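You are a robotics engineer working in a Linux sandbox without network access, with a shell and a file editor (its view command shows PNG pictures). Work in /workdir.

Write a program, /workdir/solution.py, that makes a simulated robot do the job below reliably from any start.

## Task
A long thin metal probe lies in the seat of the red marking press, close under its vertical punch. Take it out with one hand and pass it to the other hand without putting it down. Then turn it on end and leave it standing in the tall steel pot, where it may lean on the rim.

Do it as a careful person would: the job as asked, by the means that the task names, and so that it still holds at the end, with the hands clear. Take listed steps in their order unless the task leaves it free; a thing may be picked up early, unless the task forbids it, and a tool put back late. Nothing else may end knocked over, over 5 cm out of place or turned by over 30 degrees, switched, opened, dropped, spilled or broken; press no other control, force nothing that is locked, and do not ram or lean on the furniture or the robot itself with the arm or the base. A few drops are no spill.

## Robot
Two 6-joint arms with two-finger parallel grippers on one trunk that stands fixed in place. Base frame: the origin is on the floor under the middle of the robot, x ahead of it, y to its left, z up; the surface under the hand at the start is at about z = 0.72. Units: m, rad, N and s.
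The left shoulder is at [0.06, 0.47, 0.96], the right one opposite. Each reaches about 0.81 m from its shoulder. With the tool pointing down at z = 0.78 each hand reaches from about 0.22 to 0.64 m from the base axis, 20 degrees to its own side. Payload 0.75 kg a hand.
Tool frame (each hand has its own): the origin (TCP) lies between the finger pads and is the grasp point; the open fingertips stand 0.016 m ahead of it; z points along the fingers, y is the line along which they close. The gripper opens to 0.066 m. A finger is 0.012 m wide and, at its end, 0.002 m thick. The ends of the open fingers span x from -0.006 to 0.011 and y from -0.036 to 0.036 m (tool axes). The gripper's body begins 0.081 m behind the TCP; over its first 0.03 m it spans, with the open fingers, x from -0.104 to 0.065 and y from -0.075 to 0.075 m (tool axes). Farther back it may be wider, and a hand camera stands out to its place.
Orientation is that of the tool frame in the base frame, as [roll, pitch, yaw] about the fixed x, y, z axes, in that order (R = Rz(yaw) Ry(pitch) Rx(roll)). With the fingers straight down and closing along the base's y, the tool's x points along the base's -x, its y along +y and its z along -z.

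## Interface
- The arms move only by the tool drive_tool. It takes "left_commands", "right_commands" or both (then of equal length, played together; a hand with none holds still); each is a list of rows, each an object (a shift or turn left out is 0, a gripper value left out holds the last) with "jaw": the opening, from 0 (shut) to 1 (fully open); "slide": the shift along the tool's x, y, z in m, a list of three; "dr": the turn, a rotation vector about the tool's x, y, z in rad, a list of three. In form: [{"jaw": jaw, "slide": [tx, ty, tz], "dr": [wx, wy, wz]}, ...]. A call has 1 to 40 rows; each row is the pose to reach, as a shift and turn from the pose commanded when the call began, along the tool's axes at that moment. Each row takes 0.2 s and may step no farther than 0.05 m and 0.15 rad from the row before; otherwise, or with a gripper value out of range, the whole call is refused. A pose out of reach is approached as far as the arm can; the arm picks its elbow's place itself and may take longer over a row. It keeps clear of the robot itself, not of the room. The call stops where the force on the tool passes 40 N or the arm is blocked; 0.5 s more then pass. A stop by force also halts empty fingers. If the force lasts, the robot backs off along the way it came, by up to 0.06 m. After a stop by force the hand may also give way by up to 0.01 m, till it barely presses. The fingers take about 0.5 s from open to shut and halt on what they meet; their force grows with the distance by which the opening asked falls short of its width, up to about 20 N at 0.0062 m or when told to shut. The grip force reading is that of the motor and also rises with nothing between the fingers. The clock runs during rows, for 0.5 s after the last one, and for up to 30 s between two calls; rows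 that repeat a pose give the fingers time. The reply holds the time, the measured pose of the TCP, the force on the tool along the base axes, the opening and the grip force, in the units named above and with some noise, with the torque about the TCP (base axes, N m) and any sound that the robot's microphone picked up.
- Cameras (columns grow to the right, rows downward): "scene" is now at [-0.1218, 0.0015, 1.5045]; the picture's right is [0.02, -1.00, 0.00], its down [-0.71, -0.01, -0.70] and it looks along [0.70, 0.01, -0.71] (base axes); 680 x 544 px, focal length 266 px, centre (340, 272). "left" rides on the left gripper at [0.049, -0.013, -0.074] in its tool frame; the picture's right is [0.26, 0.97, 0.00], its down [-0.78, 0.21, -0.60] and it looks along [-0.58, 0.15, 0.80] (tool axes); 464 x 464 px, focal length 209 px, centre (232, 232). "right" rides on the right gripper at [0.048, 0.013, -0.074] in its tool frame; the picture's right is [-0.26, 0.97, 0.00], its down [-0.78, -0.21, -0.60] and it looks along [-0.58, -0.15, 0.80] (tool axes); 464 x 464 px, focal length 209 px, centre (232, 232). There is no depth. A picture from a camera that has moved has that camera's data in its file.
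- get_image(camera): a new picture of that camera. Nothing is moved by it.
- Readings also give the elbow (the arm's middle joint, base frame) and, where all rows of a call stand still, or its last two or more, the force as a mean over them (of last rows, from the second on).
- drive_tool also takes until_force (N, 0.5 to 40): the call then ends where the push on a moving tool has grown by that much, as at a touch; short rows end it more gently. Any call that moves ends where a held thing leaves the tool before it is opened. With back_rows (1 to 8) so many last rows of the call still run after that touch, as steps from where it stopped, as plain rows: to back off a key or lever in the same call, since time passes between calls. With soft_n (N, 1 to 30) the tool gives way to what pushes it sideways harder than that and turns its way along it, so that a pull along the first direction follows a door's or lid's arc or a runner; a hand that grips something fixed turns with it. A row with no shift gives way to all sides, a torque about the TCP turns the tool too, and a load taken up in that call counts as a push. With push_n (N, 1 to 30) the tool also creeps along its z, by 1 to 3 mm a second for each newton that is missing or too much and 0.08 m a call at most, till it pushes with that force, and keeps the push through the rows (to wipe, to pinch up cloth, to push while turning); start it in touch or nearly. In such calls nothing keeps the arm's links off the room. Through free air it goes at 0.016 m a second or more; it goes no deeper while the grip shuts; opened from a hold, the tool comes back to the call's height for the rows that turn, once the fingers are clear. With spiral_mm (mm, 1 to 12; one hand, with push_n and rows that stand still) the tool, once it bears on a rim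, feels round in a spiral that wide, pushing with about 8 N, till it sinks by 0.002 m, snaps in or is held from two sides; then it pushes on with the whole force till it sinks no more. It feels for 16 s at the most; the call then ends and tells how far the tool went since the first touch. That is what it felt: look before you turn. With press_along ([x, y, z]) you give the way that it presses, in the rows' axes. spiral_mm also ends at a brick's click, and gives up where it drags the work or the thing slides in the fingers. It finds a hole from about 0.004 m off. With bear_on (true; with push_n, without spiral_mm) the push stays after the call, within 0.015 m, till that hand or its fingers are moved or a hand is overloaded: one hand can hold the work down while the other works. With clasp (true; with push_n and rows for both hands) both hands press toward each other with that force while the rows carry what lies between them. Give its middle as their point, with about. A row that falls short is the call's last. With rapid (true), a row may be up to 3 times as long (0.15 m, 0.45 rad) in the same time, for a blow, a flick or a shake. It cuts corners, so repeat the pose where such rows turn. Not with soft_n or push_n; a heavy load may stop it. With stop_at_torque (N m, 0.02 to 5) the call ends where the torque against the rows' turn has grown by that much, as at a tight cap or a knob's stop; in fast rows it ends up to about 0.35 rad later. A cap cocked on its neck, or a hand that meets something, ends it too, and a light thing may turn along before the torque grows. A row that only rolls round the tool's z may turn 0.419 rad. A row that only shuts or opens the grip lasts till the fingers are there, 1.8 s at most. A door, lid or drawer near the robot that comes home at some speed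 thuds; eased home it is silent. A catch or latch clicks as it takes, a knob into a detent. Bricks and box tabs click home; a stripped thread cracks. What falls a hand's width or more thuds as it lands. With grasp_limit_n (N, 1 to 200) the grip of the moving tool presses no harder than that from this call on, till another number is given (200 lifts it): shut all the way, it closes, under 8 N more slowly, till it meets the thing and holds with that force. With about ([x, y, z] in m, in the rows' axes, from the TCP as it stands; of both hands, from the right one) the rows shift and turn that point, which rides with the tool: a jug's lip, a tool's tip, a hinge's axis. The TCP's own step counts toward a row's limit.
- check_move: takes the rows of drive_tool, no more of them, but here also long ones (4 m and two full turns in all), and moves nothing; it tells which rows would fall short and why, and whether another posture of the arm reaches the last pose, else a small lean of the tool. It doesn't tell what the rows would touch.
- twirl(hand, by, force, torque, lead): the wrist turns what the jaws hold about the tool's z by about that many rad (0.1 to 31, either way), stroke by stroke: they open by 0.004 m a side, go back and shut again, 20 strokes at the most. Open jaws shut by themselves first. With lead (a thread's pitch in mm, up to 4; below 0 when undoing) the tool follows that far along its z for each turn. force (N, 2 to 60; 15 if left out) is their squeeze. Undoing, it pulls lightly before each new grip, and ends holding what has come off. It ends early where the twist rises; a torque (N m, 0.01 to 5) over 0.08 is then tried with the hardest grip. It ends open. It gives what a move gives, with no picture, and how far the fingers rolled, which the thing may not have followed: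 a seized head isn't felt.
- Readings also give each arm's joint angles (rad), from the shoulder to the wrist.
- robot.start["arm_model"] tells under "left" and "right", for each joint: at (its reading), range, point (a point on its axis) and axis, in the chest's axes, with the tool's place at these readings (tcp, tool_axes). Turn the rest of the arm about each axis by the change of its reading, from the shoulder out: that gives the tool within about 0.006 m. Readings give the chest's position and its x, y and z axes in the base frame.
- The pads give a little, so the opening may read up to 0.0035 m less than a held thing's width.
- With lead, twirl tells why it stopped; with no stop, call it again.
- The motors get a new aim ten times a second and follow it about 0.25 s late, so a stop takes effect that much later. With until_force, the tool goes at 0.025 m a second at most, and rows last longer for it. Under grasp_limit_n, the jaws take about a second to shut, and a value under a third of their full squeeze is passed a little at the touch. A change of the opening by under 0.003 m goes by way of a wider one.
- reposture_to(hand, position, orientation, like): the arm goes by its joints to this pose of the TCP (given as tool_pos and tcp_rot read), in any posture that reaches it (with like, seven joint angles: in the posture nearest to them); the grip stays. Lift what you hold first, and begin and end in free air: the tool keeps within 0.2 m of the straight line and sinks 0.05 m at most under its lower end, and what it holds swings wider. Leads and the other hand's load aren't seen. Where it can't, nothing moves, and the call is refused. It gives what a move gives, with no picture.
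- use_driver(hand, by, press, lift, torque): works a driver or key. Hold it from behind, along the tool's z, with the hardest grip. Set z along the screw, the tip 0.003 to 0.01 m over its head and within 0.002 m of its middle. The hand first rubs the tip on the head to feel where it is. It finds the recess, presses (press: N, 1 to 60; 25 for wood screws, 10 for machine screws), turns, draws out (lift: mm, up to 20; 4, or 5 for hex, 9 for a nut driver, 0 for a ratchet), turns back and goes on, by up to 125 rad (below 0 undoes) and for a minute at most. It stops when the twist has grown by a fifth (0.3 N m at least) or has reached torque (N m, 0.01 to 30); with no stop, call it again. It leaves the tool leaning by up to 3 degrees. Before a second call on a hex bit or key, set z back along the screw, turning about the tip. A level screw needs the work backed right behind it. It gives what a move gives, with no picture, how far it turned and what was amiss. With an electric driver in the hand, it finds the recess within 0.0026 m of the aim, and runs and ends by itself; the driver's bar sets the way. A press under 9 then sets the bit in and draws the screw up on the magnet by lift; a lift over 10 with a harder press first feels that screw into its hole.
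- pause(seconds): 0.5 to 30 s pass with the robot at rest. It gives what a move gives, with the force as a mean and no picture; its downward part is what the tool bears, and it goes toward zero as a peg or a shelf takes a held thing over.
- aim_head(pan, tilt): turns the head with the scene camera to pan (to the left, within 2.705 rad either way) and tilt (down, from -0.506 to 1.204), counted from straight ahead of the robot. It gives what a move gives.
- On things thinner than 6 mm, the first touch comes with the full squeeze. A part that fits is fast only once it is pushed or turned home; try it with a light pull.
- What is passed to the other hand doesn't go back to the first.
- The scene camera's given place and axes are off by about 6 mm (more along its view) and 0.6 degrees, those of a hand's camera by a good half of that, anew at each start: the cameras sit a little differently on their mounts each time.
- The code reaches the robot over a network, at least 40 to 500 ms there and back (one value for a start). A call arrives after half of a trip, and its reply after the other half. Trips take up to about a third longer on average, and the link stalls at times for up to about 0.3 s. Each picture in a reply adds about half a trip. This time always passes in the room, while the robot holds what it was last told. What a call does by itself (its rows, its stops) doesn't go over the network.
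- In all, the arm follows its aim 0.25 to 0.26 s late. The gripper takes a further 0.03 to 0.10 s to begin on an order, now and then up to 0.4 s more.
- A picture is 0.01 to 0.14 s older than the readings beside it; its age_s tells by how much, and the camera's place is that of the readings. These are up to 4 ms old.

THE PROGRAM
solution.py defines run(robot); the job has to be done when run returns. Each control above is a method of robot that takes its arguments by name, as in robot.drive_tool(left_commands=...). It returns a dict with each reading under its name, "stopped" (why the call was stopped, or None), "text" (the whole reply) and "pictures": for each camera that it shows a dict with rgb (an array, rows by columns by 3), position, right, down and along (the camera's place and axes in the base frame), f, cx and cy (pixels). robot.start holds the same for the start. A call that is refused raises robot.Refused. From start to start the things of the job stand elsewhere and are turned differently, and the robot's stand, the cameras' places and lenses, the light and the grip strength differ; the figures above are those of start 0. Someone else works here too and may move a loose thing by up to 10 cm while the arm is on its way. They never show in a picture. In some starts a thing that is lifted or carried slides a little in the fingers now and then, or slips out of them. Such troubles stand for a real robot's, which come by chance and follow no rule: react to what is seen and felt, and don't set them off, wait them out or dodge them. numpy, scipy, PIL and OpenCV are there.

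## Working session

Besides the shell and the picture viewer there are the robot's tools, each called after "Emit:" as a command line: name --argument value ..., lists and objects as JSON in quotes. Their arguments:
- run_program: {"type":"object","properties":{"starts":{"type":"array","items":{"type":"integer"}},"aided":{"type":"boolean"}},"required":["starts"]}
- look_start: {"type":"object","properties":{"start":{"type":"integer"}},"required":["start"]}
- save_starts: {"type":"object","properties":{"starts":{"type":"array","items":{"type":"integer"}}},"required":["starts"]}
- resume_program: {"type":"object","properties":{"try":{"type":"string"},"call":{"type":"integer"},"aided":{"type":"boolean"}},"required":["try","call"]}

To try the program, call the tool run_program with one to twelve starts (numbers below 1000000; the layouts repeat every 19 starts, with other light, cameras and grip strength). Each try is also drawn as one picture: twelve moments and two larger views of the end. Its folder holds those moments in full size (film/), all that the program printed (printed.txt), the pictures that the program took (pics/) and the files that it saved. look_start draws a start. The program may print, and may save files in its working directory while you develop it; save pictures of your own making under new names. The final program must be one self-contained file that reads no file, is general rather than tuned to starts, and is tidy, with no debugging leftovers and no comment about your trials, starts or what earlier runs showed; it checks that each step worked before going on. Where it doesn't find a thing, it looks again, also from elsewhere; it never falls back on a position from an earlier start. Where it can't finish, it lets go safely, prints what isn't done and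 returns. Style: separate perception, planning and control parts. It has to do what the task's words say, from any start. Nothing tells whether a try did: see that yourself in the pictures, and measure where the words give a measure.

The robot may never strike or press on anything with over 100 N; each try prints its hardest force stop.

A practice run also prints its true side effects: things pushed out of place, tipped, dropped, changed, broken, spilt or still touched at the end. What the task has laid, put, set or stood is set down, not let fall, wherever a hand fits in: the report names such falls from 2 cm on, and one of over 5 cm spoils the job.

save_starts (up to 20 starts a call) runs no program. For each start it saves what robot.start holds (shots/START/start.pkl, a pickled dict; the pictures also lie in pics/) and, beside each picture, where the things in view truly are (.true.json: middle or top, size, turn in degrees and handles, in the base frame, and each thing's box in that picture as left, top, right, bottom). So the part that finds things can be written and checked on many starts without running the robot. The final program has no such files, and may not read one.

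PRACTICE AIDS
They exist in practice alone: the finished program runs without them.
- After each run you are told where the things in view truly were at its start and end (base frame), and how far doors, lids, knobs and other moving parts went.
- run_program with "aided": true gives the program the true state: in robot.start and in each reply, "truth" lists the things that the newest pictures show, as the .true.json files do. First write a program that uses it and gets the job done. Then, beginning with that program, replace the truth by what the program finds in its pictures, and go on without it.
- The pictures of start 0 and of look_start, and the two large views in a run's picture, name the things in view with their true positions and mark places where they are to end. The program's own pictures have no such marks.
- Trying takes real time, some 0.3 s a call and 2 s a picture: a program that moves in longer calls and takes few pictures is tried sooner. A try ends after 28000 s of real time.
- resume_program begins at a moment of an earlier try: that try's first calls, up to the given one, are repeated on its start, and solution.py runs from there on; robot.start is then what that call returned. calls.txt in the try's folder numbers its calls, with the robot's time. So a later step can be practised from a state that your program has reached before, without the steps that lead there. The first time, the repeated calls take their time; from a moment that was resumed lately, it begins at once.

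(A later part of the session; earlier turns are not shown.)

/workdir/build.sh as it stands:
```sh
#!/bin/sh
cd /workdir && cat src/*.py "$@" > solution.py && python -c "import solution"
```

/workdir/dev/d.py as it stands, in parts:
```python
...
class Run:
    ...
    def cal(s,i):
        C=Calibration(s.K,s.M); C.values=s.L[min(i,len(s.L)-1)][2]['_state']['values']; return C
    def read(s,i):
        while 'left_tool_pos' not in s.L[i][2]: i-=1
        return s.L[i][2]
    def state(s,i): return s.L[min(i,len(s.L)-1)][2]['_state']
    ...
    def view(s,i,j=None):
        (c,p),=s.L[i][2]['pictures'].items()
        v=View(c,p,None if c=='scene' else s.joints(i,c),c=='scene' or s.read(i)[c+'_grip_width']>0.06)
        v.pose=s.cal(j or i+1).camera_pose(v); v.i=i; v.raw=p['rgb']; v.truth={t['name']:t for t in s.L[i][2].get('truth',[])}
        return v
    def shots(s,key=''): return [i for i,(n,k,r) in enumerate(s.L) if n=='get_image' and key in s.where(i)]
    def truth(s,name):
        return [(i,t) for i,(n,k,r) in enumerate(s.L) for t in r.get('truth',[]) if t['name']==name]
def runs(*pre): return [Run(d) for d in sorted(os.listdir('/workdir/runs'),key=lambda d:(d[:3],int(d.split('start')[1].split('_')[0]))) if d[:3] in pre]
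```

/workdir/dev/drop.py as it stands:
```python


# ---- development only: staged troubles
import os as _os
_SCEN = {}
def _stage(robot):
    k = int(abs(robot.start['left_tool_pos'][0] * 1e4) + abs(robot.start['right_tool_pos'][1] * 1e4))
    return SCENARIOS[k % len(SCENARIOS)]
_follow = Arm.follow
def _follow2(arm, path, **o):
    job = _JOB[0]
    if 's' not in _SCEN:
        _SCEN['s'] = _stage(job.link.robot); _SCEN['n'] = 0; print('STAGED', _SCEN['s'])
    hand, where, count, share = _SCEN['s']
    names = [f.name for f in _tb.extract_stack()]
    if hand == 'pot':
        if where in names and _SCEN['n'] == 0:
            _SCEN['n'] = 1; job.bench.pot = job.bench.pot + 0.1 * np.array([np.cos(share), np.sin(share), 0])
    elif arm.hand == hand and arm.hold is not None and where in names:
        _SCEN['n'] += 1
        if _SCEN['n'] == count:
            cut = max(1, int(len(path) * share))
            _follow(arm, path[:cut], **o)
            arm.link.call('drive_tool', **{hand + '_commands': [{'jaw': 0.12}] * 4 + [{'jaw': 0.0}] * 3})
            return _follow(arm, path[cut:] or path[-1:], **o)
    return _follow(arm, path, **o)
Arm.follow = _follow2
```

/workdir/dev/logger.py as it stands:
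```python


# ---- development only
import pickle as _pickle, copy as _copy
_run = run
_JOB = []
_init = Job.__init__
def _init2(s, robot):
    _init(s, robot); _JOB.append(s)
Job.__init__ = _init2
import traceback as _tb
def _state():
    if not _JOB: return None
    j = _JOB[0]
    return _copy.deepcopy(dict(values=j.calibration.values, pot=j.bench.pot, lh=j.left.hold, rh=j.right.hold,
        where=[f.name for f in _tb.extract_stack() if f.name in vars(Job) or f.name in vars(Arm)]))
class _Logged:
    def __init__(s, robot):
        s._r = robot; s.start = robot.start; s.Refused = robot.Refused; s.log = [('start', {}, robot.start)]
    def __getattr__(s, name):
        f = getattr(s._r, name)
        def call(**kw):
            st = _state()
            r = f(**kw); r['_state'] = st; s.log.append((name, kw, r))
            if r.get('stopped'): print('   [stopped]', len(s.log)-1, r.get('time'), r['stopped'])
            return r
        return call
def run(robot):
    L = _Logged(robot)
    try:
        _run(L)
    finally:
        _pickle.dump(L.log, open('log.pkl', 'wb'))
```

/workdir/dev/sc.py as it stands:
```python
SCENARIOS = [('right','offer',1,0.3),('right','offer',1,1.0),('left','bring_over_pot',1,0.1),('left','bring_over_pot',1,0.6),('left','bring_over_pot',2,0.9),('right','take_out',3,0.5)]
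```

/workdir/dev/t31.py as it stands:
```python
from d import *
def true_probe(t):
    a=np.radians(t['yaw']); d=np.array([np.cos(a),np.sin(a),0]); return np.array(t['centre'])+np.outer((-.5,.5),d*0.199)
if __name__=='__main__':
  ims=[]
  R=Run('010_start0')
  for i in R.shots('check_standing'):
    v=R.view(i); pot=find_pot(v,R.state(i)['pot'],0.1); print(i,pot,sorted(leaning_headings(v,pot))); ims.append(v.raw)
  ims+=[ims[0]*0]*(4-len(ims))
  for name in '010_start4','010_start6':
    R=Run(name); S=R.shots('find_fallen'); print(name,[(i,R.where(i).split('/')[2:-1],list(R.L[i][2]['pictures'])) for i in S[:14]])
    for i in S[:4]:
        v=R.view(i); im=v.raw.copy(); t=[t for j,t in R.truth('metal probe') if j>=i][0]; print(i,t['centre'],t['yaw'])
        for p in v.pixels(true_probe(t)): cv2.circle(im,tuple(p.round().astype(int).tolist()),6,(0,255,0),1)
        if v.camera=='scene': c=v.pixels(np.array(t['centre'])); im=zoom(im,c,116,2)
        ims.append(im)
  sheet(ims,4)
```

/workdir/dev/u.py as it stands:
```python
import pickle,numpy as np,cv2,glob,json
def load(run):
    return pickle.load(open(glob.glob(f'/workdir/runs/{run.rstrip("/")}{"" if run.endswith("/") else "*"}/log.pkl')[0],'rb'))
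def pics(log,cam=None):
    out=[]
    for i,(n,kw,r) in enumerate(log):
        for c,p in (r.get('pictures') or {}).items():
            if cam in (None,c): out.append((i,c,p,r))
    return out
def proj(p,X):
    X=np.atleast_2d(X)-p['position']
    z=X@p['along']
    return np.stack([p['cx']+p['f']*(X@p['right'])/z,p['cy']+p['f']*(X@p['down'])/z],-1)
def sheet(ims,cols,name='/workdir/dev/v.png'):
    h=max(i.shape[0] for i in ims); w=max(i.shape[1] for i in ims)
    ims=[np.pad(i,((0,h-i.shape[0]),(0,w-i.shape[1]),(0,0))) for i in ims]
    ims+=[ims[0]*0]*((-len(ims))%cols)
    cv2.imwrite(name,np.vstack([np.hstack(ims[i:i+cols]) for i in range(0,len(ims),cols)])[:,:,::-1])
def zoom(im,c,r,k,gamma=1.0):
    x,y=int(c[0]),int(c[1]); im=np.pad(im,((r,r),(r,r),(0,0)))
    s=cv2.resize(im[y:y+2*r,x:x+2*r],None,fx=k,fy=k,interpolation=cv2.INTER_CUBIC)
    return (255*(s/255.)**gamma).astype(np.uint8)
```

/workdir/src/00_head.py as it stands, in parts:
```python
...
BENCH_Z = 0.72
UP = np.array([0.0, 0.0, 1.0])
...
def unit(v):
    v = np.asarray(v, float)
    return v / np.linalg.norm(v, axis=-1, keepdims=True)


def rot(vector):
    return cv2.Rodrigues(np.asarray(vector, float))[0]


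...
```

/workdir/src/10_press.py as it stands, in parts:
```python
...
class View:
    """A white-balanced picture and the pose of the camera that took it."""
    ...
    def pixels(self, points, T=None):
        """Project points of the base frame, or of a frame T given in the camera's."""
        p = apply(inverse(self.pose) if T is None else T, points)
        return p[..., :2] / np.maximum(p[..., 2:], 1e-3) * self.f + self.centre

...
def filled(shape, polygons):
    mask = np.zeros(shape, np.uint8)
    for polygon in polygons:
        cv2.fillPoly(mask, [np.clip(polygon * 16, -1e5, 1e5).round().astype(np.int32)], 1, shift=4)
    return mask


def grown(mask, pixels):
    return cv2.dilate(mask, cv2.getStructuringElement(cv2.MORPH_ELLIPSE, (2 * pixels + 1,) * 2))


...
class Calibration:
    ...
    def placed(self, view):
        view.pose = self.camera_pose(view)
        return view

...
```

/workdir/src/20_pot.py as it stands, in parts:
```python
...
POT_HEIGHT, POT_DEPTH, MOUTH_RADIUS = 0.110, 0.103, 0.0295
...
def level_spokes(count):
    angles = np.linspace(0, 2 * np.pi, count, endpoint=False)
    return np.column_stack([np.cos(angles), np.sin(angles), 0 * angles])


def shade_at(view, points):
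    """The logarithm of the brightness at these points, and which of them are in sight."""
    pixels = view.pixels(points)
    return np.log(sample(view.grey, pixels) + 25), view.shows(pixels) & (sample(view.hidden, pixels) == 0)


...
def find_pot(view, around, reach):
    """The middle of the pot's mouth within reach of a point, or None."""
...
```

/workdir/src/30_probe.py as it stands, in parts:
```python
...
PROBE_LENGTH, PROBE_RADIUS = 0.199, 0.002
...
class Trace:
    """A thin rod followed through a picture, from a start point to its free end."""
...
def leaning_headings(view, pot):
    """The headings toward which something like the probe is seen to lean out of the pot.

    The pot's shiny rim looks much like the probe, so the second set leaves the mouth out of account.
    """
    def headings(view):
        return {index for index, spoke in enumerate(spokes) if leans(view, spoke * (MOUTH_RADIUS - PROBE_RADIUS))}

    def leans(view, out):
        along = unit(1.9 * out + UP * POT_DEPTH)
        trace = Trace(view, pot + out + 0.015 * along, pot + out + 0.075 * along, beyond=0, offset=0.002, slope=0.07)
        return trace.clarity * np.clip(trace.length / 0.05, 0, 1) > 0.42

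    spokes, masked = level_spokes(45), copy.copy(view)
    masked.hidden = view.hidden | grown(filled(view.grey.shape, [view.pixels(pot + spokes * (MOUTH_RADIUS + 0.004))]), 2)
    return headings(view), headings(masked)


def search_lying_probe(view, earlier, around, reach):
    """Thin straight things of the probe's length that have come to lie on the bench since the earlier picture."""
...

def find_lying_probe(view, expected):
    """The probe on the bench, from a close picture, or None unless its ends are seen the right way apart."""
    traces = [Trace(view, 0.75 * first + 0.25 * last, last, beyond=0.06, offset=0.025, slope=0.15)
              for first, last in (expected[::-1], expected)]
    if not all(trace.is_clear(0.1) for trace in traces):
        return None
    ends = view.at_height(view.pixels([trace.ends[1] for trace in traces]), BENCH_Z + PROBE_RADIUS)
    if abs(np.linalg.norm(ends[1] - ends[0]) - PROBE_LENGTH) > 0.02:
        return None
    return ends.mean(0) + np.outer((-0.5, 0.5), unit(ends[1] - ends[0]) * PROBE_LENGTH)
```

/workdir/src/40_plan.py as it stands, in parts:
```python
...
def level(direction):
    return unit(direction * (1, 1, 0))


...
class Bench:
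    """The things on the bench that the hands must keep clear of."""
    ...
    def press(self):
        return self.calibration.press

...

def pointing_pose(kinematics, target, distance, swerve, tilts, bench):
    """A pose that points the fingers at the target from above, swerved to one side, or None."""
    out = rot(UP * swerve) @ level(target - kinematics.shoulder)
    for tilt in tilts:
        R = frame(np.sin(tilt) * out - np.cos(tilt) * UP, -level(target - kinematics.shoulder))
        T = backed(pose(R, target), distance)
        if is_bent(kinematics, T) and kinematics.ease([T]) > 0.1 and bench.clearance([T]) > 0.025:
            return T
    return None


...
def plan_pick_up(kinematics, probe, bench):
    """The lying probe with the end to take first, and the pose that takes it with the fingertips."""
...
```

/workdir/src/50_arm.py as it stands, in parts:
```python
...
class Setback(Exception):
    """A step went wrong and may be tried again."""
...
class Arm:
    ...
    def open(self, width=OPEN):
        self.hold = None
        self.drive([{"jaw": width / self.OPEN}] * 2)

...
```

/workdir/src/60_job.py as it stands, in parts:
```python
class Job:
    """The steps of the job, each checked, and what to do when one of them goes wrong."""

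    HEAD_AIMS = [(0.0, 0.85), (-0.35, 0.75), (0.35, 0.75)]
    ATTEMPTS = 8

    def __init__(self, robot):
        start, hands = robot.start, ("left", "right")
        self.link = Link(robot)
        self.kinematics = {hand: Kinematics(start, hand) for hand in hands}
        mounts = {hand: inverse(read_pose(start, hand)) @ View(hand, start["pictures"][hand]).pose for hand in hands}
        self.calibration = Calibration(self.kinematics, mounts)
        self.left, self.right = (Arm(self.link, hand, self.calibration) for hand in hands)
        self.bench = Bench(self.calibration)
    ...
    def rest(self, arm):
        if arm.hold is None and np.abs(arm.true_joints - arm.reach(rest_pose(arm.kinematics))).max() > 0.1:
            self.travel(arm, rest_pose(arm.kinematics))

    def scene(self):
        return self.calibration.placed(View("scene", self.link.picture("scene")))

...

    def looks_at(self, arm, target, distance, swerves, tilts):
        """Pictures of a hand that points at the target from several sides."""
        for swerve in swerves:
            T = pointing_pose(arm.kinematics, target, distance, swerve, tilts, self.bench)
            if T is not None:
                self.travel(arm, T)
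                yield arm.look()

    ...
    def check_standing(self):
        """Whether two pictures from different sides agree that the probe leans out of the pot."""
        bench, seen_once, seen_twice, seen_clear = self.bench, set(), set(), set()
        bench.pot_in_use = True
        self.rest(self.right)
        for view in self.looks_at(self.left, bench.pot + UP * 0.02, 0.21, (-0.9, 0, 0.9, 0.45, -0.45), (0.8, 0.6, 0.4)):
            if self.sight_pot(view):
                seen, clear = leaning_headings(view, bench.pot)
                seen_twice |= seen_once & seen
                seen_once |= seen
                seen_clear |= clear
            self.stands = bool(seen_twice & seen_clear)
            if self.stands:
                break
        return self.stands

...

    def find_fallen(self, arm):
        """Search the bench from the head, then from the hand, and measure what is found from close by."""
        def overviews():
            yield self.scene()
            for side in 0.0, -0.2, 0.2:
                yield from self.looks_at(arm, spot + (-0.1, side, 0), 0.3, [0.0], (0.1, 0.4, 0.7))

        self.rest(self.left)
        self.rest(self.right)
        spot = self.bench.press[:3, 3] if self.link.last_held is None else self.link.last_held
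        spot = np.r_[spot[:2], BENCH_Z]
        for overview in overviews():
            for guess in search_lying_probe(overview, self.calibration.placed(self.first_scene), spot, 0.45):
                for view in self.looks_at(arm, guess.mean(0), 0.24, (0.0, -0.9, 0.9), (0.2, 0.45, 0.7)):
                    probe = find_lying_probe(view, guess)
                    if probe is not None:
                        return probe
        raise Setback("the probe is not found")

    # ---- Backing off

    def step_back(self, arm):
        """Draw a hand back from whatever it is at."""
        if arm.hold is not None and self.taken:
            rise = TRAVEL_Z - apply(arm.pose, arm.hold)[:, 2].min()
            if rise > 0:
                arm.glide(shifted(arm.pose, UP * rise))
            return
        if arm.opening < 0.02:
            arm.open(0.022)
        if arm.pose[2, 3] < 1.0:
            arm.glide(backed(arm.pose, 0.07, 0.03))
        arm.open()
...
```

View /workdir/dev/v.png

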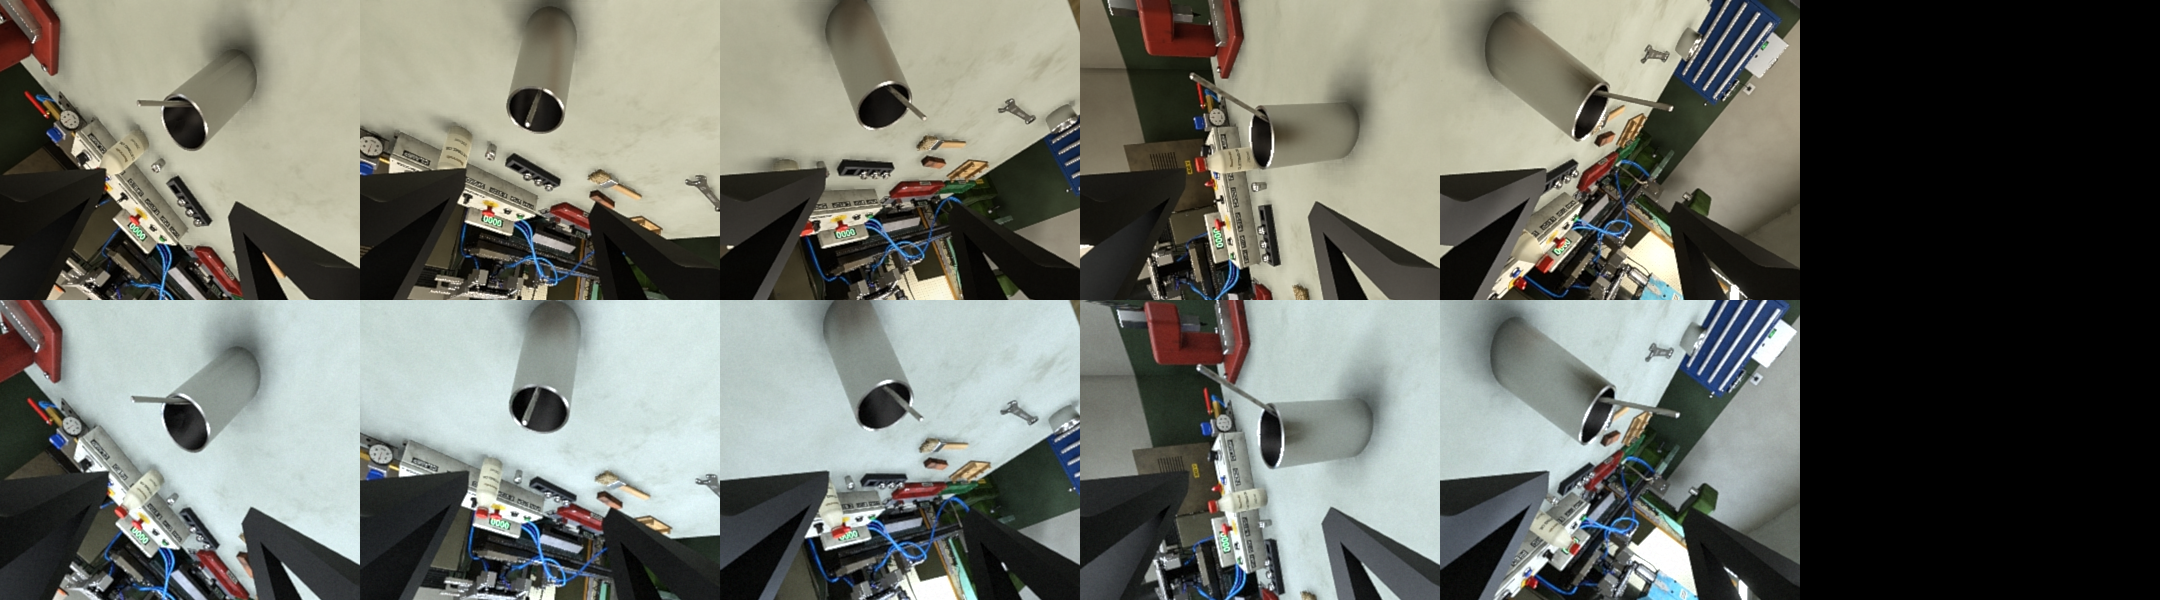

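```bash
cd /workdir/dev && cat > t54.py <<'E'
from d import *
def scores(view,pot,grow=2):
    spokes,masked=level_spokes(45),copy.copy(view)
    rim=[view.pixels(pot+spokes*(MOUTH_RADIUS+side)) for side in (0.003,-0.001)]
    ring=filled(view.grey.shape,rim[:1])-filled(view.grey.shape,rim[1:])
    masked.hidden=view.hidden|grown((ring>0).astype(np.uint8),grow)
    S=[]
    for spoke in spokes:
        out=spoke*(MOUTH_RADIUS-PROBE_RADIUS); along=unit(1.9*out+UP*POT_DEPTH)
        t=Trace(masked,pot+out+0.015*along,pot+out+0.075*along,beyond=0,offset=0.002,slope=0.07)
        S.append(t.clarity*np.clip(t.length/0.05,0,1))
    return np.array(S)
def groups():
  for R in runs('015'):
    for tag in 'empty','full':
        yield R,tag,[i for i,(n,kw,r) in enumerate(R.L) if r.get('_tag',[0])[0]==tag]
  for R in runs('009','014'): yield R,'full',R.shots('check_standing')[:5]
  for R in runs('010','011','012'):
    S=R.shots('check_standing')
    if len(S)>5: yield R,'empty',S[:5]
if __name__=='__main__':
  for R,tag,I in groups():
        S=[]
        for i in I:
            v=R.view(i); pot=find_pot(v,R.state(i)['pot'],0.05)
            if pot is not None: S.append(scores(v,pot))
        if len(S)<2: print(R.name,'few'); continue
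        S=np.array(S); second=np.sort(S,0)[-2]; h=second.argmax()
        print(R.name.ljust(12),tag.ljust(6),f'{second.max():.2f}',S[:,h].round(2),'max',S.max(1).round(2))
E
python t54.py
```

```text
015_start19  empty  0.28 [-0.   -0.   -0.    0.39  0.28 -0.   -0.  ] max [ 0.06 -0.   -0.    0.39  0.28  0.55  0.56]
015_start19  full   0.78 [0.05 0.7  0.84 0.78 0.2  0.66 0.13] max [0.31 0.7  0.84 0.82 0.72 0.73 0.67]
015_start20  empty  0.31 [-0.    0.48 -0.   -0.   -0.    0.31] max [0.   0.48 0.11 0.56 0.14 0.33]
015_start20  full   0.81 [ 0.82  0.78  0.66  0.34 -0.    0.81] max [0.82 0.81 0.76 0.54 0.14 0.81]
015_start22  empty  0.23 [ 0.23  0.46 -0.   -0.    0.  ] max [0.36 0.46 0.25 0.01 0.07]
015_start22  full   0.68 [ 0.67 -0.    0.69  0.13  0.68] max [0.67 0.35 0.71 0.37 0.82]
015_start23  empty  0.08 [-0.    0.   -0.    0.08  0.18 -0.  ] max [0.01 0.01 0.01 0.59 0.18 0.42]
015_start23  full   0.59 [0.28 0.59 0.51 0.45 0.33 0.59] max [0.28 0.59 0.51 0.66 0.33 0.59]
015_start25  empty  0.19 [ 0.36  0.19 -0.   -0.  ] max [0.37 0.45 0.27 0.04]
015_start25  full   0.56 [0.56 0.65 0.56] max [0.56 0.65 0.66]
015_start27  empty  0.33 [ 0.01 -0.    0.33 -0.   -0.    0.37] max [ 0.01 -0.    0.33  0.    0.2   0.38]
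015_start27  full   0.85 [0.43 0.68 0.79 0.86 0.85 0.62 0.44] max [0.49 0.78 0.84 0.86 0.85 0.63 0.67]
015_start29  empty  0.10 [-0.  -0.   0.   0.   0.1  0.2] max [-0.    0.    0.22  0.04  0.49  0.35]
015_start29  full   0.84 [0.58 0.74 0.85 0.83 0.84 0.47 0.07] max [0.58 0.74 0.85 0.84 0.84 0.47 0.63]
015_start31  empty  0.03 [ 0.03 -0.   -0.    0.28] max [0.03 0.09 0.   0.42]
015_start31  full   0.87 [0.35 0.66 0.83 0.87 0.87 0.68] max [0.35 0.66 0.83 0.87 0.87 0.68]
009_start12  full   0.60 [0.6  0.74] max [0.6  0.75]
009_start13  full   0.61 [0.62 0.61] max [0.62 0.73]
009_start20  full   0.69 [0.79 0.69] max [0.79 0.8 ]
009_start21  full   0.61 [0.61 0.81] max [0.61 0.88]
009_start22  full   0.53 [0.58 0.53] max [0.66 0.53]
009_start23  full   0.55 [0.55 0.72] max [0.55 0.75]
009_start24  full   0.73 [0.73 0.75] max [0.84 0.8 ]
009_start25  full   0.54 [0.55 0.54] max [0.55 0.66]
009_start26  full   0.74 [0.74 0.78] max [0.82 0.82]
009_start27  full   0.67 [0.67 0.74] max [0.67 0.8 ]
014_start28  full   0.69 [0.69 0.73] max [0.69 0.82]
014_start29  full   0.29 [ 0.46  0.29  0.09 -0.    0.08] max [0.47 0.4  0.63 0.34 0.24]
014_start30  full   0.64 [0.67 0.64] max [0.67 0.8 ]
014_start31  full   0.66 [0.66 0.75] max [0.66 0.82]
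014_start32  full   0.58 [0.58 0.69] max [0.58 0.73]
014_start33  full   0.70 [0.75 0.7 ] max [0.75 0.78]
014_start34  full   0.65 [0.65 0.71] max [0.65 0.86]
014_start35  full   0.57 [0.57 0.77] max [0.57 0.79]
014_start36  full   0.58 [0.58 0.76] max [0.58 0.85]
014_start37  full   0.75 [0.77 0.75] max [0.77 0.78]
010_start4   empty  0.15 [ 0.15 -0.    0.    0.24  0.12] max [0.21 0.27 0.3  0.24 0.22]
010_start13  empty  0.29 [ 0.37  0.29 -0.    0.06 -0.  ] max [0.39 0.29 0.21 0.24 0.36]
011_start0   empty  0.58 [ 0.58  0.67 -0.    0.04 -0.  ] max [0.58 0.67 0.49 0.33 0.37]
011_start4   empty  0.19 [ 0.22  0.19 -0.    0.12 -0.  ] max [0.22 0.31 0.33 0.25 0.23]
011_start5   empty  0.19 [ 0.29 -0.   -0.    0.19 -0.  ] max [0.43 0.09 0.24 0.25 0.22]
011_start8   empty  0.28 [ 0.52  0.28 -0.    0.   -0.  ] max [0.52 0.28 0.27 0.29 0.27]
012_start4   empty  0.29 [ 0.34  0.29 -0.    0.02 -0.  ] max [0.34 0.29 0.3  0.27 0.24]
012_start5   empty  0.23 [ 0.38  0.23 -0.    0.04 -0.  ] max [0.38 0.23 0.27 0.29 0.19]
012_start8   empty  0.30 [ 0.54  0.3  -0.    0.   -0.  ] max [0.54 0.3  0.28 0.28 0.28]
```

```bash
cd /workdir/dev && cat > t55.py <<'E'
from t54 import *
ims=[]
for name,sel in ('011_start0',[0,1,2]),('012_start8',[0]),('015_start20',[1]),('015_start23',[3]),('015_start19',[5,6]):
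    R=Run(name); I=R.shots('check_standing') if name[:3]!='015' else [i for i,(n,kw,r) in enumerate(R.L) if r.get('_tag',[0])[0]=='empty' and r['_tag'][1]!=5]
    print(name,I)
    for k in sel:
        i=I[k]; v=R.view(i); pot=find_pot(v,R.state(i)['pot'],0.05); S=scores(v,pot); out=level_spokes(45)[S.argmax()]*(MOUTH_RADIUS-PROBE_RADIUS); along=unit(1.9*out+UP*POT_DEPTH)
        c=v.pixels(pot); im=zoom(v.raw,c,58,4)
        for p in v.pixels([pot+out+0.015*along,pot+out+0.075*along]): cv2.circle(im,tuple(((p-c.astype(int)+58.5)*4).round().astype(int).tolist()),5,(0,255,0),1)
        cv2.putText(im,f'{name} {S.max():.2f}',(5,20),0,0.6,(255,0,0),2); ims.append(im)
sheet(ims,4)
E
python t55.py
```

```text
011_start0 [54, 56, 58, 60, 62, 99, 101]
012_start8 [56, 58, 60, 62, 64, 92, 94]
015_start20 [23, 25, 27, 29, 31, 35]
015_start23 [23, 25, 27, 29, 31, 35]
015_start19 [24, 26, 28, 30, 32, 36, 39]
```

View /workdir/dev/v.png

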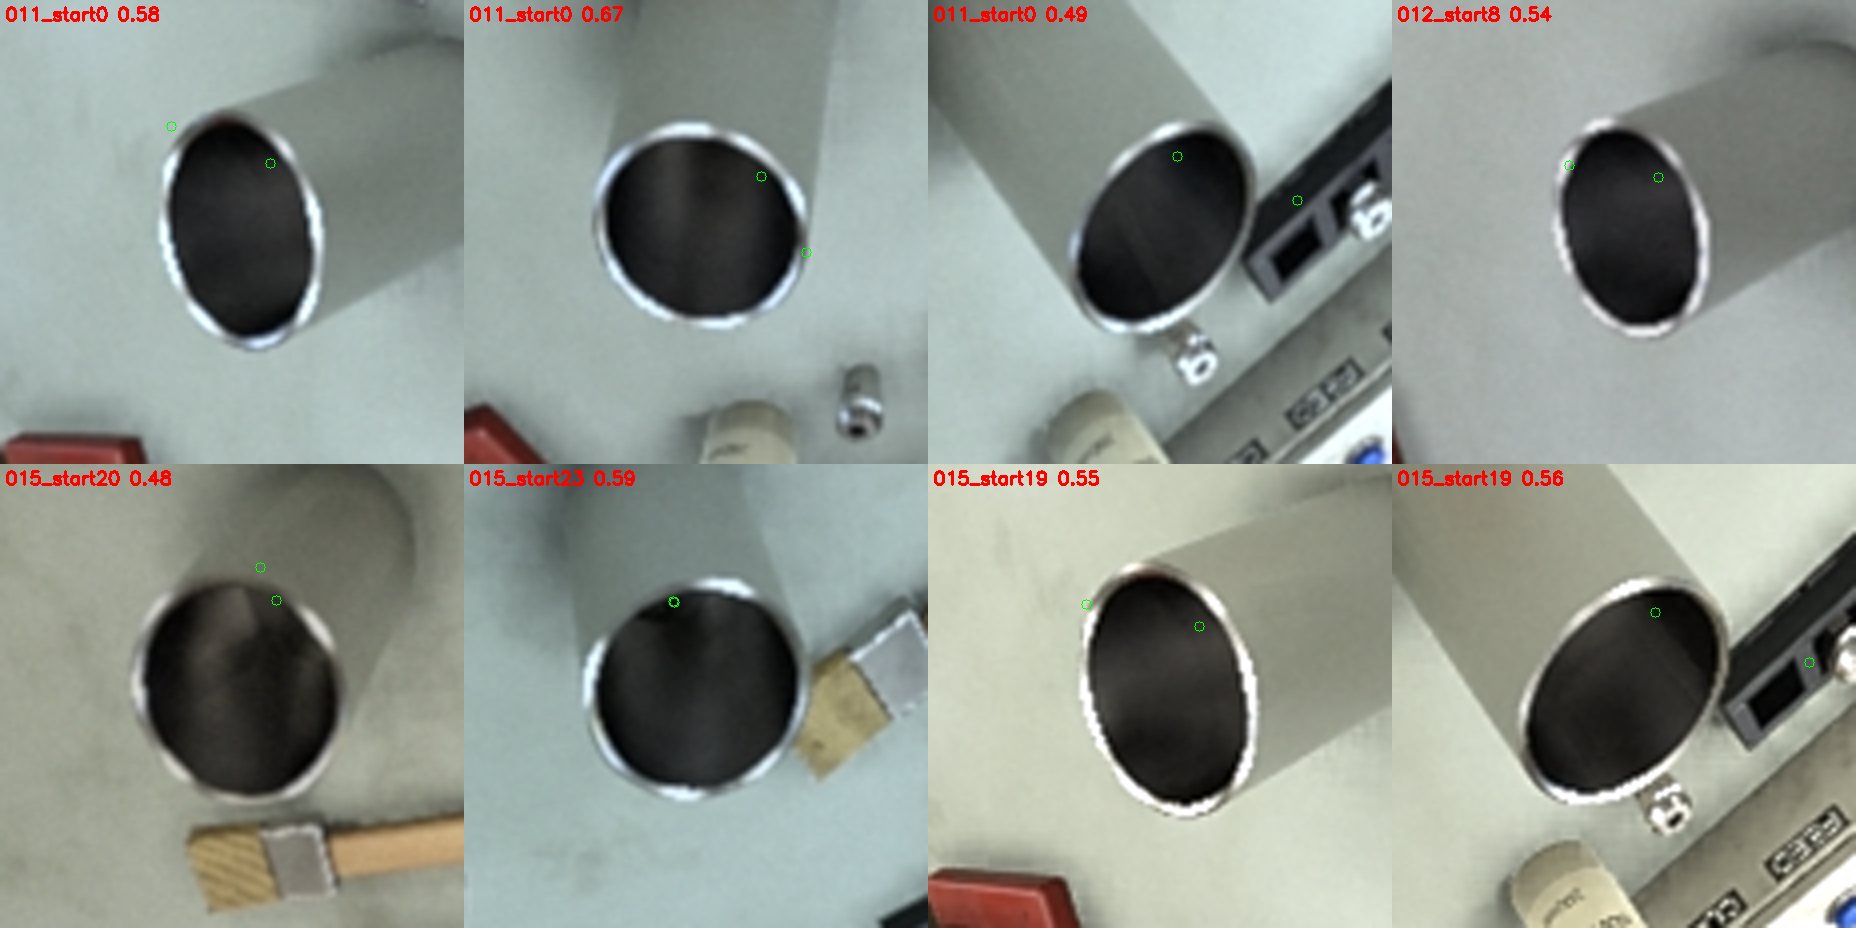

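```bash
cd /workdir/dev && cat > t56.py <<'E'
from t54 import *
def both(view,pot):
    spokes,masked=level_spokes(45),copy.copy(view)
    masked.hidden=view.hidden|grown(filled(view.grey.shape,[view.pixels(pot+spokes*(MOUTH_RADIUS+0.004))]),2)
    S=[]
    for spoke in spokes:
        out=spoke*(MOUTH_RADIUS-PROBE_RADIUS); along=unit(1.9*out+UP*POT_DEPTH); row=[]
        for v in view,masked:
            t=Trace(v,pot+out+0.015*along,pot+out+0.075*along,beyond=0,offset=0.002,slope=0.07); row.append(t.clarity*np.clip(t.length/0.05,0,1))
        S.append(row)
    return np.array(S)
for R,tag,I in groups():
        S=[]
        for i in I:
            v=R.view(i); pot=find_pot(v,R.state(i)['pot'],0.05)
            if pot is not None: S.append(both(v,pot))
        S=np.array(S); second=np.sort(S[...,0],0)[-2]; m=S[...,1].max(0); m2=np.sort(S[...,1],0)[-2]
        ok=second>0.42; h=np.argmax(np.minimum(second,m))
        print(R.name.ljust(12),tag.ljust(6),f'second {second.max():.2f} masked given seen twice {m[ok].max() if ok.any() else 0:.2f}  masked twice {m2.max():.2f}',S[:,h,1].round(2))
E
python t56.py
```

```text
015_start19  empty  second 0.50 masked given seen twice 0.24  masked twice -0.00 [-0.   -0.   -0.   -0.   -0.   -0.    0.28]
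015_start19  full   second 0.84 masked given seen twice 0.81  masked twice 0.78 [-0.    0.64  0.81  0.78  0.2  -0.    0.13]
015_start20  empty  second 0.30 masked given seen twice 0.00  masked twice 0.10 [-0.    0.1   0.11 -0.   -0.   -0.  ]
015_start20  full   second 0.81 masked given seen twice 0.82  masked twice 0.81 [ 0.82  0.76  0.64  0.36 -0.    0.81]
015_start22  empty  second 0.30 masked given seen twice 0.00  masked twice -0.00 [-0.   -0.   -0.   -0.    0.06]
015_start22  full   second 0.78 masked given seen twice 0.68  masked twice 0.40 [ 0.15 -0.    0.27  0.11  0.68]
015_start23  empty  second 0.39 masked given seen twice 0.00  masked twice 0.09 [-0.   -0.   -0.    0.09  0.18 -0.  ]
015_start23  full   second 0.55 masked given seen twice 0.59  masked twice 0.48 [-0.    0.59  0.46  0.26 -0.    0.15]
015_start25  empty  second 0.23 masked given seen twice 0.00  masked twice -0.00 [-0.   -0.   -0.    0.05]
015_start25  full   second 0.55 masked given seen twice 0.48  masked twice 0.18 [ 0.48 -0.    0.02]
015_start27  empty  second 0.39 masked given seen twice 0.00  masked twice -0.00 [-0.   -0.   -0.   -0.   -0.    0.05]
015_start27  full   second 0.85 masked given seen twice 0.86  masked twice 0.85 [0.38 0.64 0.75 0.86 0.85 0.12 0.44]
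015_start29  empty  second 0.27 masked given seen twice 0.00  masked twice 0.04 [-0.   -0.   -0.   -0.   -0.    0.13]
015_start29  full   second 0.85 masked given seen twice 0.84  masked twice 0.83 [0.56 0.74 0.82 0.83 0.84 0.32 0.07]
015_start31  empty  second 0.36 masked given seen twice 0.00  masked twice -0.00 [ 0.01 -0.   -0.   -0.  ]
015_start31  full   second 0.87 masked given seen twice 0.87  masked twice 0.87 [ 0.3   0.64  0.8   0.87  0.87 -0.  ]
009_start12  full   second 0.45 masked given seen twice 0.72  masked twice -0.00 [-0.    0.72]
009_start13  full   second 0.64 masked given seen twice 0.73  masked twice -0.00 [-0.    0.68]
009_start20  full   second 0.62 masked given seen twice 0.79  masked twice 0.67 [0.62 0.74]
009_start21  full   second 0.69 masked given seen twice 0.88  masked twice 0.16 [0.14 0.83]
009_start22  full   second 0.55 masked given seen twice 0.57  masked twice -0.00 [ 0.57 -0.  ]
009_start23  full   second 0.46 masked given seen twice 0.72  masked twice 0.08 [-0.    0.65]
009_start24  full   second 0.73 masked given seen twice 0.84  masked twice 0.73 [0.73 0.75]
009_start25  full   second 0.49 masked given seen twice 0.24  masked twice 0.07 [ 0.24 -0.  ]
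009_start26  full   second 0.81 masked given seen twice 0.82  masked twice 0.74 [0.82 0.68]
009_start27  full   second 0.66 masked given seen twice 0.78  masked twice 0.09 [0.09 0.77]
014_start28  full   second 0.66 masked given seen twice 0.82  masked twice 0.04 [-0.    0.72]
014_start29  full   second 0.31 masked given seen twice 0.00  masked twice 0.27 [-0.   -0.    0.33 -0.   -0.  ]
014_start30  full   second 0.61 masked given seen twice 0.77  masked twice -0.00 [-0.    0.77]
014_start31  full   second 0.66 masked given seen twice 0.79  masked twice -0.00 [-0.    0.79]
014_start32  full   second 0.45 masked given seen twice 0.67  masked twice -0.00 [-0.   0.6]
014_start33  full   second 0.71 masked given seen twice 0.78  masked twice -0.00 [-0.    0.66]
014_start34  full   second 0.60 masked given seen twice 0.83  masked twice 0.08 [-0.    0.77]
014_start35  full   second 0.67 masked given seen twice 0.76  masked twice 0.24 [0.12 0.72]
014_start36  full   second 0.63 masked given seen twice 0.85  masked twice 0.19 [0.18 0.85]
014_start37  full   second 0.77 masked given seen twice 0.77  masked twice 0.73 [0.77 0.73]
010_start4   empty  second 0.19 masked given seen twice 0.00  masked twice -0.00 [-0. -0. -0. -0. -0.]
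010_start13  empty  second 0.30 masked given seen twice 0.00  masked twice -0.00 [ 0.39 -0.   -0.   -0.   -0.  ]
011_start0   empty  second 0.64 masked given seen twice -0.00  masked twice 0.08 [-0.   -0.    0.17 -0.   -0.  ]
011_start4   empty  second 0.20 masked given seen twice 0.00  masked twice -0.00 [-0. -0. -0. -0. -0.]
011_start5   empty  second 0.16 masked given seen twice 0.00  masked twice 0.01 [-0.   -0.    0.12 -0.   -0.  ]
011_start8   empty  second 0.31 masked given seen twice 0.00  masked twice -0.00 [-0.   -0.    0.03 -0.   -0.  ]
012_start4   empty  second 0.29 masked given seen twice 0.00  masked twice -0.00 [-0. -0. -0. -0. -0.]
012_start5   empty  second 0.32 masked given seen twice 0.00  masked twice 0.01 [-0.  -0.   0.1 -0.  -0. ]
012_start8   empty  second 0.33 masked given seen twice 0.00  masked twice -0.00 [-0.   -0.    0.09 -0.   -0.  ]
```

```bash
cd /workdir && python - <<'E'
p='src/40_plan.py'; s=open(p).read()
s=s.replace('''def pointing_pose(kinematics, target, distance, swerve, tilts, bench):
    """A pose that points the fingers at the target from above, swerved to one side, or None."""
    out = rot(UP * swerve) @ level(target - kinematics.shoulder)
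    for tilt in tilts:
''','''def pointing_pose(kinematics, target, distance, swerve, least_tilt, bench):
    """A pose that points the fingers at the target from above, swerved to one side, or None."""
    out = rot(UP * swerve) @ level(target - kinematics.shoulder)
    for tilt in np.arange(least_tilt, 1.25, 0.1):
''')
open(p,'w').write(s)
p='src/30_probe.py'; s=open(p).read()
s=s.replace('''    return ends.mean(0) + np.outer((-0.5, 0.5), unit(ends[1] - ends[0]) * PROBE_LENGTH)
''','''    probe = ends.mean(0) + np.outer((-0.5, 0.5), unit(ends[1] - ends[0]) * PROBE_LENGTH)
    return probe if plain_share(view, probe) > 0.6 else None
''')
s=s.replace('''def find_lying_probe(view, expected):
    """The probe on the bench, from a close picture, or None unless its ends are seen the right way apart."""
''','''def plain_share(view, probe):
    """The share of a lying probe's length that has an even surface on both its sides."""
    across = np.cross(UP, unit(probe[1] - probe[0]))
    gaps = np.r_[-0.02:-0.007:0.002, 0.008:0.021:0.002]
    shade, seen = shade_at(view, np.linspace(*probe, 50)[:, None] + gaps[:, None] * across)
    return np.mean(seen.all(1) & (np.ptp(cv2.blur(shade, (1, 3)), axis=1) < 0.2))


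def find_lying_probe(view, expected):
    """The probe on the bare bench, from a close picture, or None unless its ends are seen the right way apart."""
''')
open(p,'w').write(s)
p='src/60_job.py'; s=open(p).read()
s=s.replace('''    def looks_at(self, arm, target, distance, swerves, tilts):
        """Pictures of a hand that points at the target from several sides."""
        for swerve in swerves:
            T = pointing_pose(arm.kinematics, target, distance, swerve, tilts, self.bench)
''','''    def looks_at(self, arm, target, distance, sides):
        """Pictures of a hand that points at the target from several sides, each a swerve and a tilt."""
        for swerve, tilt in sides:
            T = pointing_pose(arm.kinematics, target, distance, swerve, tilt, self.bench)
''')
s=s.replace('''        for view in self.looks_at(self.left, bench.pot + UP * 0.02, 0.21, (-0.9, 0, 0.9, 0.45, -0.45), (0.8, 0.6, 0.4)):
''','''        for view in self.looks_at(self.left, bench.pot + UP * 0.02, 0.18, self.POT_SIDES):
''')
s=s.replace('''    ATTEMPTS = 8
''','''    POT_SIDES = [(-0.6, 0.4), (0.6, 0.4), (0.0, 0.3), (0.85, 0.8), (1.2, 0.4), (-0.85, 0.8), (-1.2, 0.4)]
    ATTEMPTS = 8
''')
old=s[s.index('    def find_fallen'):s.index('    # ---- Backing off')]
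new='''    def find_fallen(self, arm):
        """Search the bench from the head, then from the hand, for a probe that this hand can get at."""
        def overviews():
            yield self.scene()
            for side in 0.0, -0.2, 0.2:
                yield from self.looks_at(arm, spot + (-0.1, side, 0), 0.3, [(0.0, 0.1)])

        self.rest(self.left)
        self.rest(self.right)
        spot = self.bench.press[:3, 3] if self.link.last_held is None else self.link.last_held
        spot = np.r_[spot[:2], BENCH_Z]
        for overview in overviews():
            for guess in search_lying_probe(overview, self.calibration.placed(self.first_scene), spot, 0.45):
                if plan_pick_up(arm.kinematics, guess, self.bench) is not None:
                    probe = self.measure_fallen(arm, guess)
                    if probe is not None:
                        return probe
        raise Setback("the probe is not found within reach")

    def measure_fallen(self, arm, guess):
        """The lying probe on which two close pictures from different sides agree, or None."""
        found = []
        for view in self.looks_at(arm, guess.mean(0), 0.24, [(0.0, 0.2), (-0.9, 0.4), (0.9, 0.4), (0.0, 0.7)]):
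            probe = find_lying_probe(view, guess)
            if probe is not None:
                for other in found:
                    if np.linalg.norm(probe - other, axis=1).max() < 0.015:
                        return (probe + other) / 2
                found.append(probe)
        return None

'''
s=s.replace(old,new)
open(p,'w').write(s)
E
cd dev && cat > t57.py <<'E'
from t31 import *
import d
for R in runs('010','011','012'):
    S=[i for i in R.shots('find_fallen') if 'scene' not in R.L[i][2]['pictures']][:9]
    if not S: continue
    t=[t for j,t in R.truth('metal probe') if j>=S[0]][0]; tp=true_probe(t); al=unit(tp[1]-tp[0]); out=[]
    for i in S:
        v=R.view(i); p=find_lying_probe(v,tp+0.015*al+(0.004,0.004,0))
        out.append(f'-({plain_share(v,tp):.2f})' if p is None else str((np.r_[(p-tp).mean(0)@al,(p-tp)@np.cross(UP,al)]*1e3).round().astype(int))+f'{plain_share(v,p):.2f}')
    print(R.name,*out)
R=Run('014_start29'); e=R.cal(83).placed(View('scene',R.L[0][2]['pictures']['scene'])); v=R.view(83)
C=search_lying_probe(v,e,R.state(83)['pot'],0.45)
B=Bench(R.cal(83)); B.pot=R.state(83)['pot']
for g in C: print(g.ravel(),plan_pick_up(R.K['left'],g,B) is not None,[(find_lying_probe(R.view(i),g) is not None,round(plain_share(R.view(i),g),2)) for i in R.shots('find_fallen')[1:5]])
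E
python t57.py
```

```text
010_start1 -(0.00) -(0.00) [ 6 -2  4]1.00 [3 0 3]1.00
010_start3 [-14   6   7]1.00 [-12   6   6]1.00 [-15   6   6]1.00 [-12   6   6]1.00
010_start4 -(0.00) -(0.00) -(0.00) -(0.00) -(0.00) -(0.00) -(0.00) -(0.00) -(0.00)
010_start6 [ 0 11  6]1.00 -(0.06) -(0.32) [4 9 7]1.00 -(0.02) -(0.00) [2 9 7]0.74 -(0.34) [3 9 7]1.00
010_start13 [-5  3  6]1.00 [-3  4  6]1.00
011_start0 [4 5 6]0.80 [5 5 7]0.80
011_start4 [5 1 4]1.00 [ 1 -3 -1]1.00 [6 1 5]1.00 [ 2 -3  0]1.00 [6 1 6]1.00 [ 0 -3  0]1.00 [6 1 5]1.00 [ 1 -3  0]1.00 [6 1 6]1.00
011_start5 [-2  4  7]0.92 -(0.84) [-9  2  4]0.90 [-3  0  1]0.86 -(0.20) [-3  0  1]0.90 -(0.94) [-3  4  6]0.92 -(0.86)
011_start6 -(0.40) [4 8 7]1.00 [3 9 5]1.00
011_start8 [3 1 1]1.00 [ 1 -3 -2]1.00 [3 1 2]1.00 [ 1 -3 -2]1.00 [3 0 1]1.00 [ 1 -3 -3]1.00 [2 1 2]1.00 [ 1 -3 -2]1.00 [2 1 2]1.00
012_start4 [ 5 -1 -1]1.00
012_start5 [0 4 3]0.90
012_start8 [ 3 -2 -1]1.00
[0.659 0.465 0.722 0.53  0.314 0.722] True [(False, np.float64(0.46)), (False, np.float64(0.58)), (False, np.float64(0.56)), (False, np.float64(0.0))]
[0.762 0.543 0.722 0.762 0.742 0.722] False [(False, np.float64(0.0)), (False, np.float64(0.0)), (False, np.float64(0.0)), (False, np.float64(0.0))]
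[ 0.809 -0.094  0.722  0.794  0.104  0.722] False [(False, np.float64(0.0)), (False, np.float64(0.0)), (False, np.float64(0.0)), (False, np.float64(0.0))]
```

```bash
cd /workdir && ./build.sh && awk 'length>118{print FILENAME": "FNR": "length}' src/*.py; python - <<'E'
import ast,re
s=open('/workdir/solution.py').read(); t=ast.parse(s)
names=[n.name for n in ast.walk(t) if isinstance(n,(ast.FunctionDef,ast.ClassDef))]+[n.id for n in ast.walk(t) if isinstance(n,ast.Name) and isinstance(n.ctx,ast.Store)]+[n.attr for n in ast.walk(t) if isinstance(n,ast.Attribute) and isinstance(n.ctx,ast.Store)]
print([n for n in set(names) if len(re.findall(r'\b'+n+r'\b',s))<2])
print(len(s.splitlines()))
E
python -m pyflakes solution.py 2>&1 | head
```

```text
src/30_probe.py: 80: 119
src/30_probe.py: 125: 121
src/40_plan.py: 147: 120
[]
1449
python3.13: No module named pyflakes
```

```bash
cd /workdir && python - <<'E'
p='src/30_probe.py'; s=open(p).read()
s=s.replace('''    masked.hidden = view.hidden | grown(filled(view.grey.shape, [view.pixels(pot + spokes * (MOUTH_RADIUS + 0.004))]), 2)
''','''    mouth = view.pixels(pot + spokes * (MOUTH_RADIUS + 0.004))
    masked.hidden = view.hidden | grown(filled(view.grey.shape, [mouth]), 2)
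''')
open(p,'w').write(s)
E
./build.sh dev/logger.py dev/drop.py dev/sc.py
```

```text
(no output)
```

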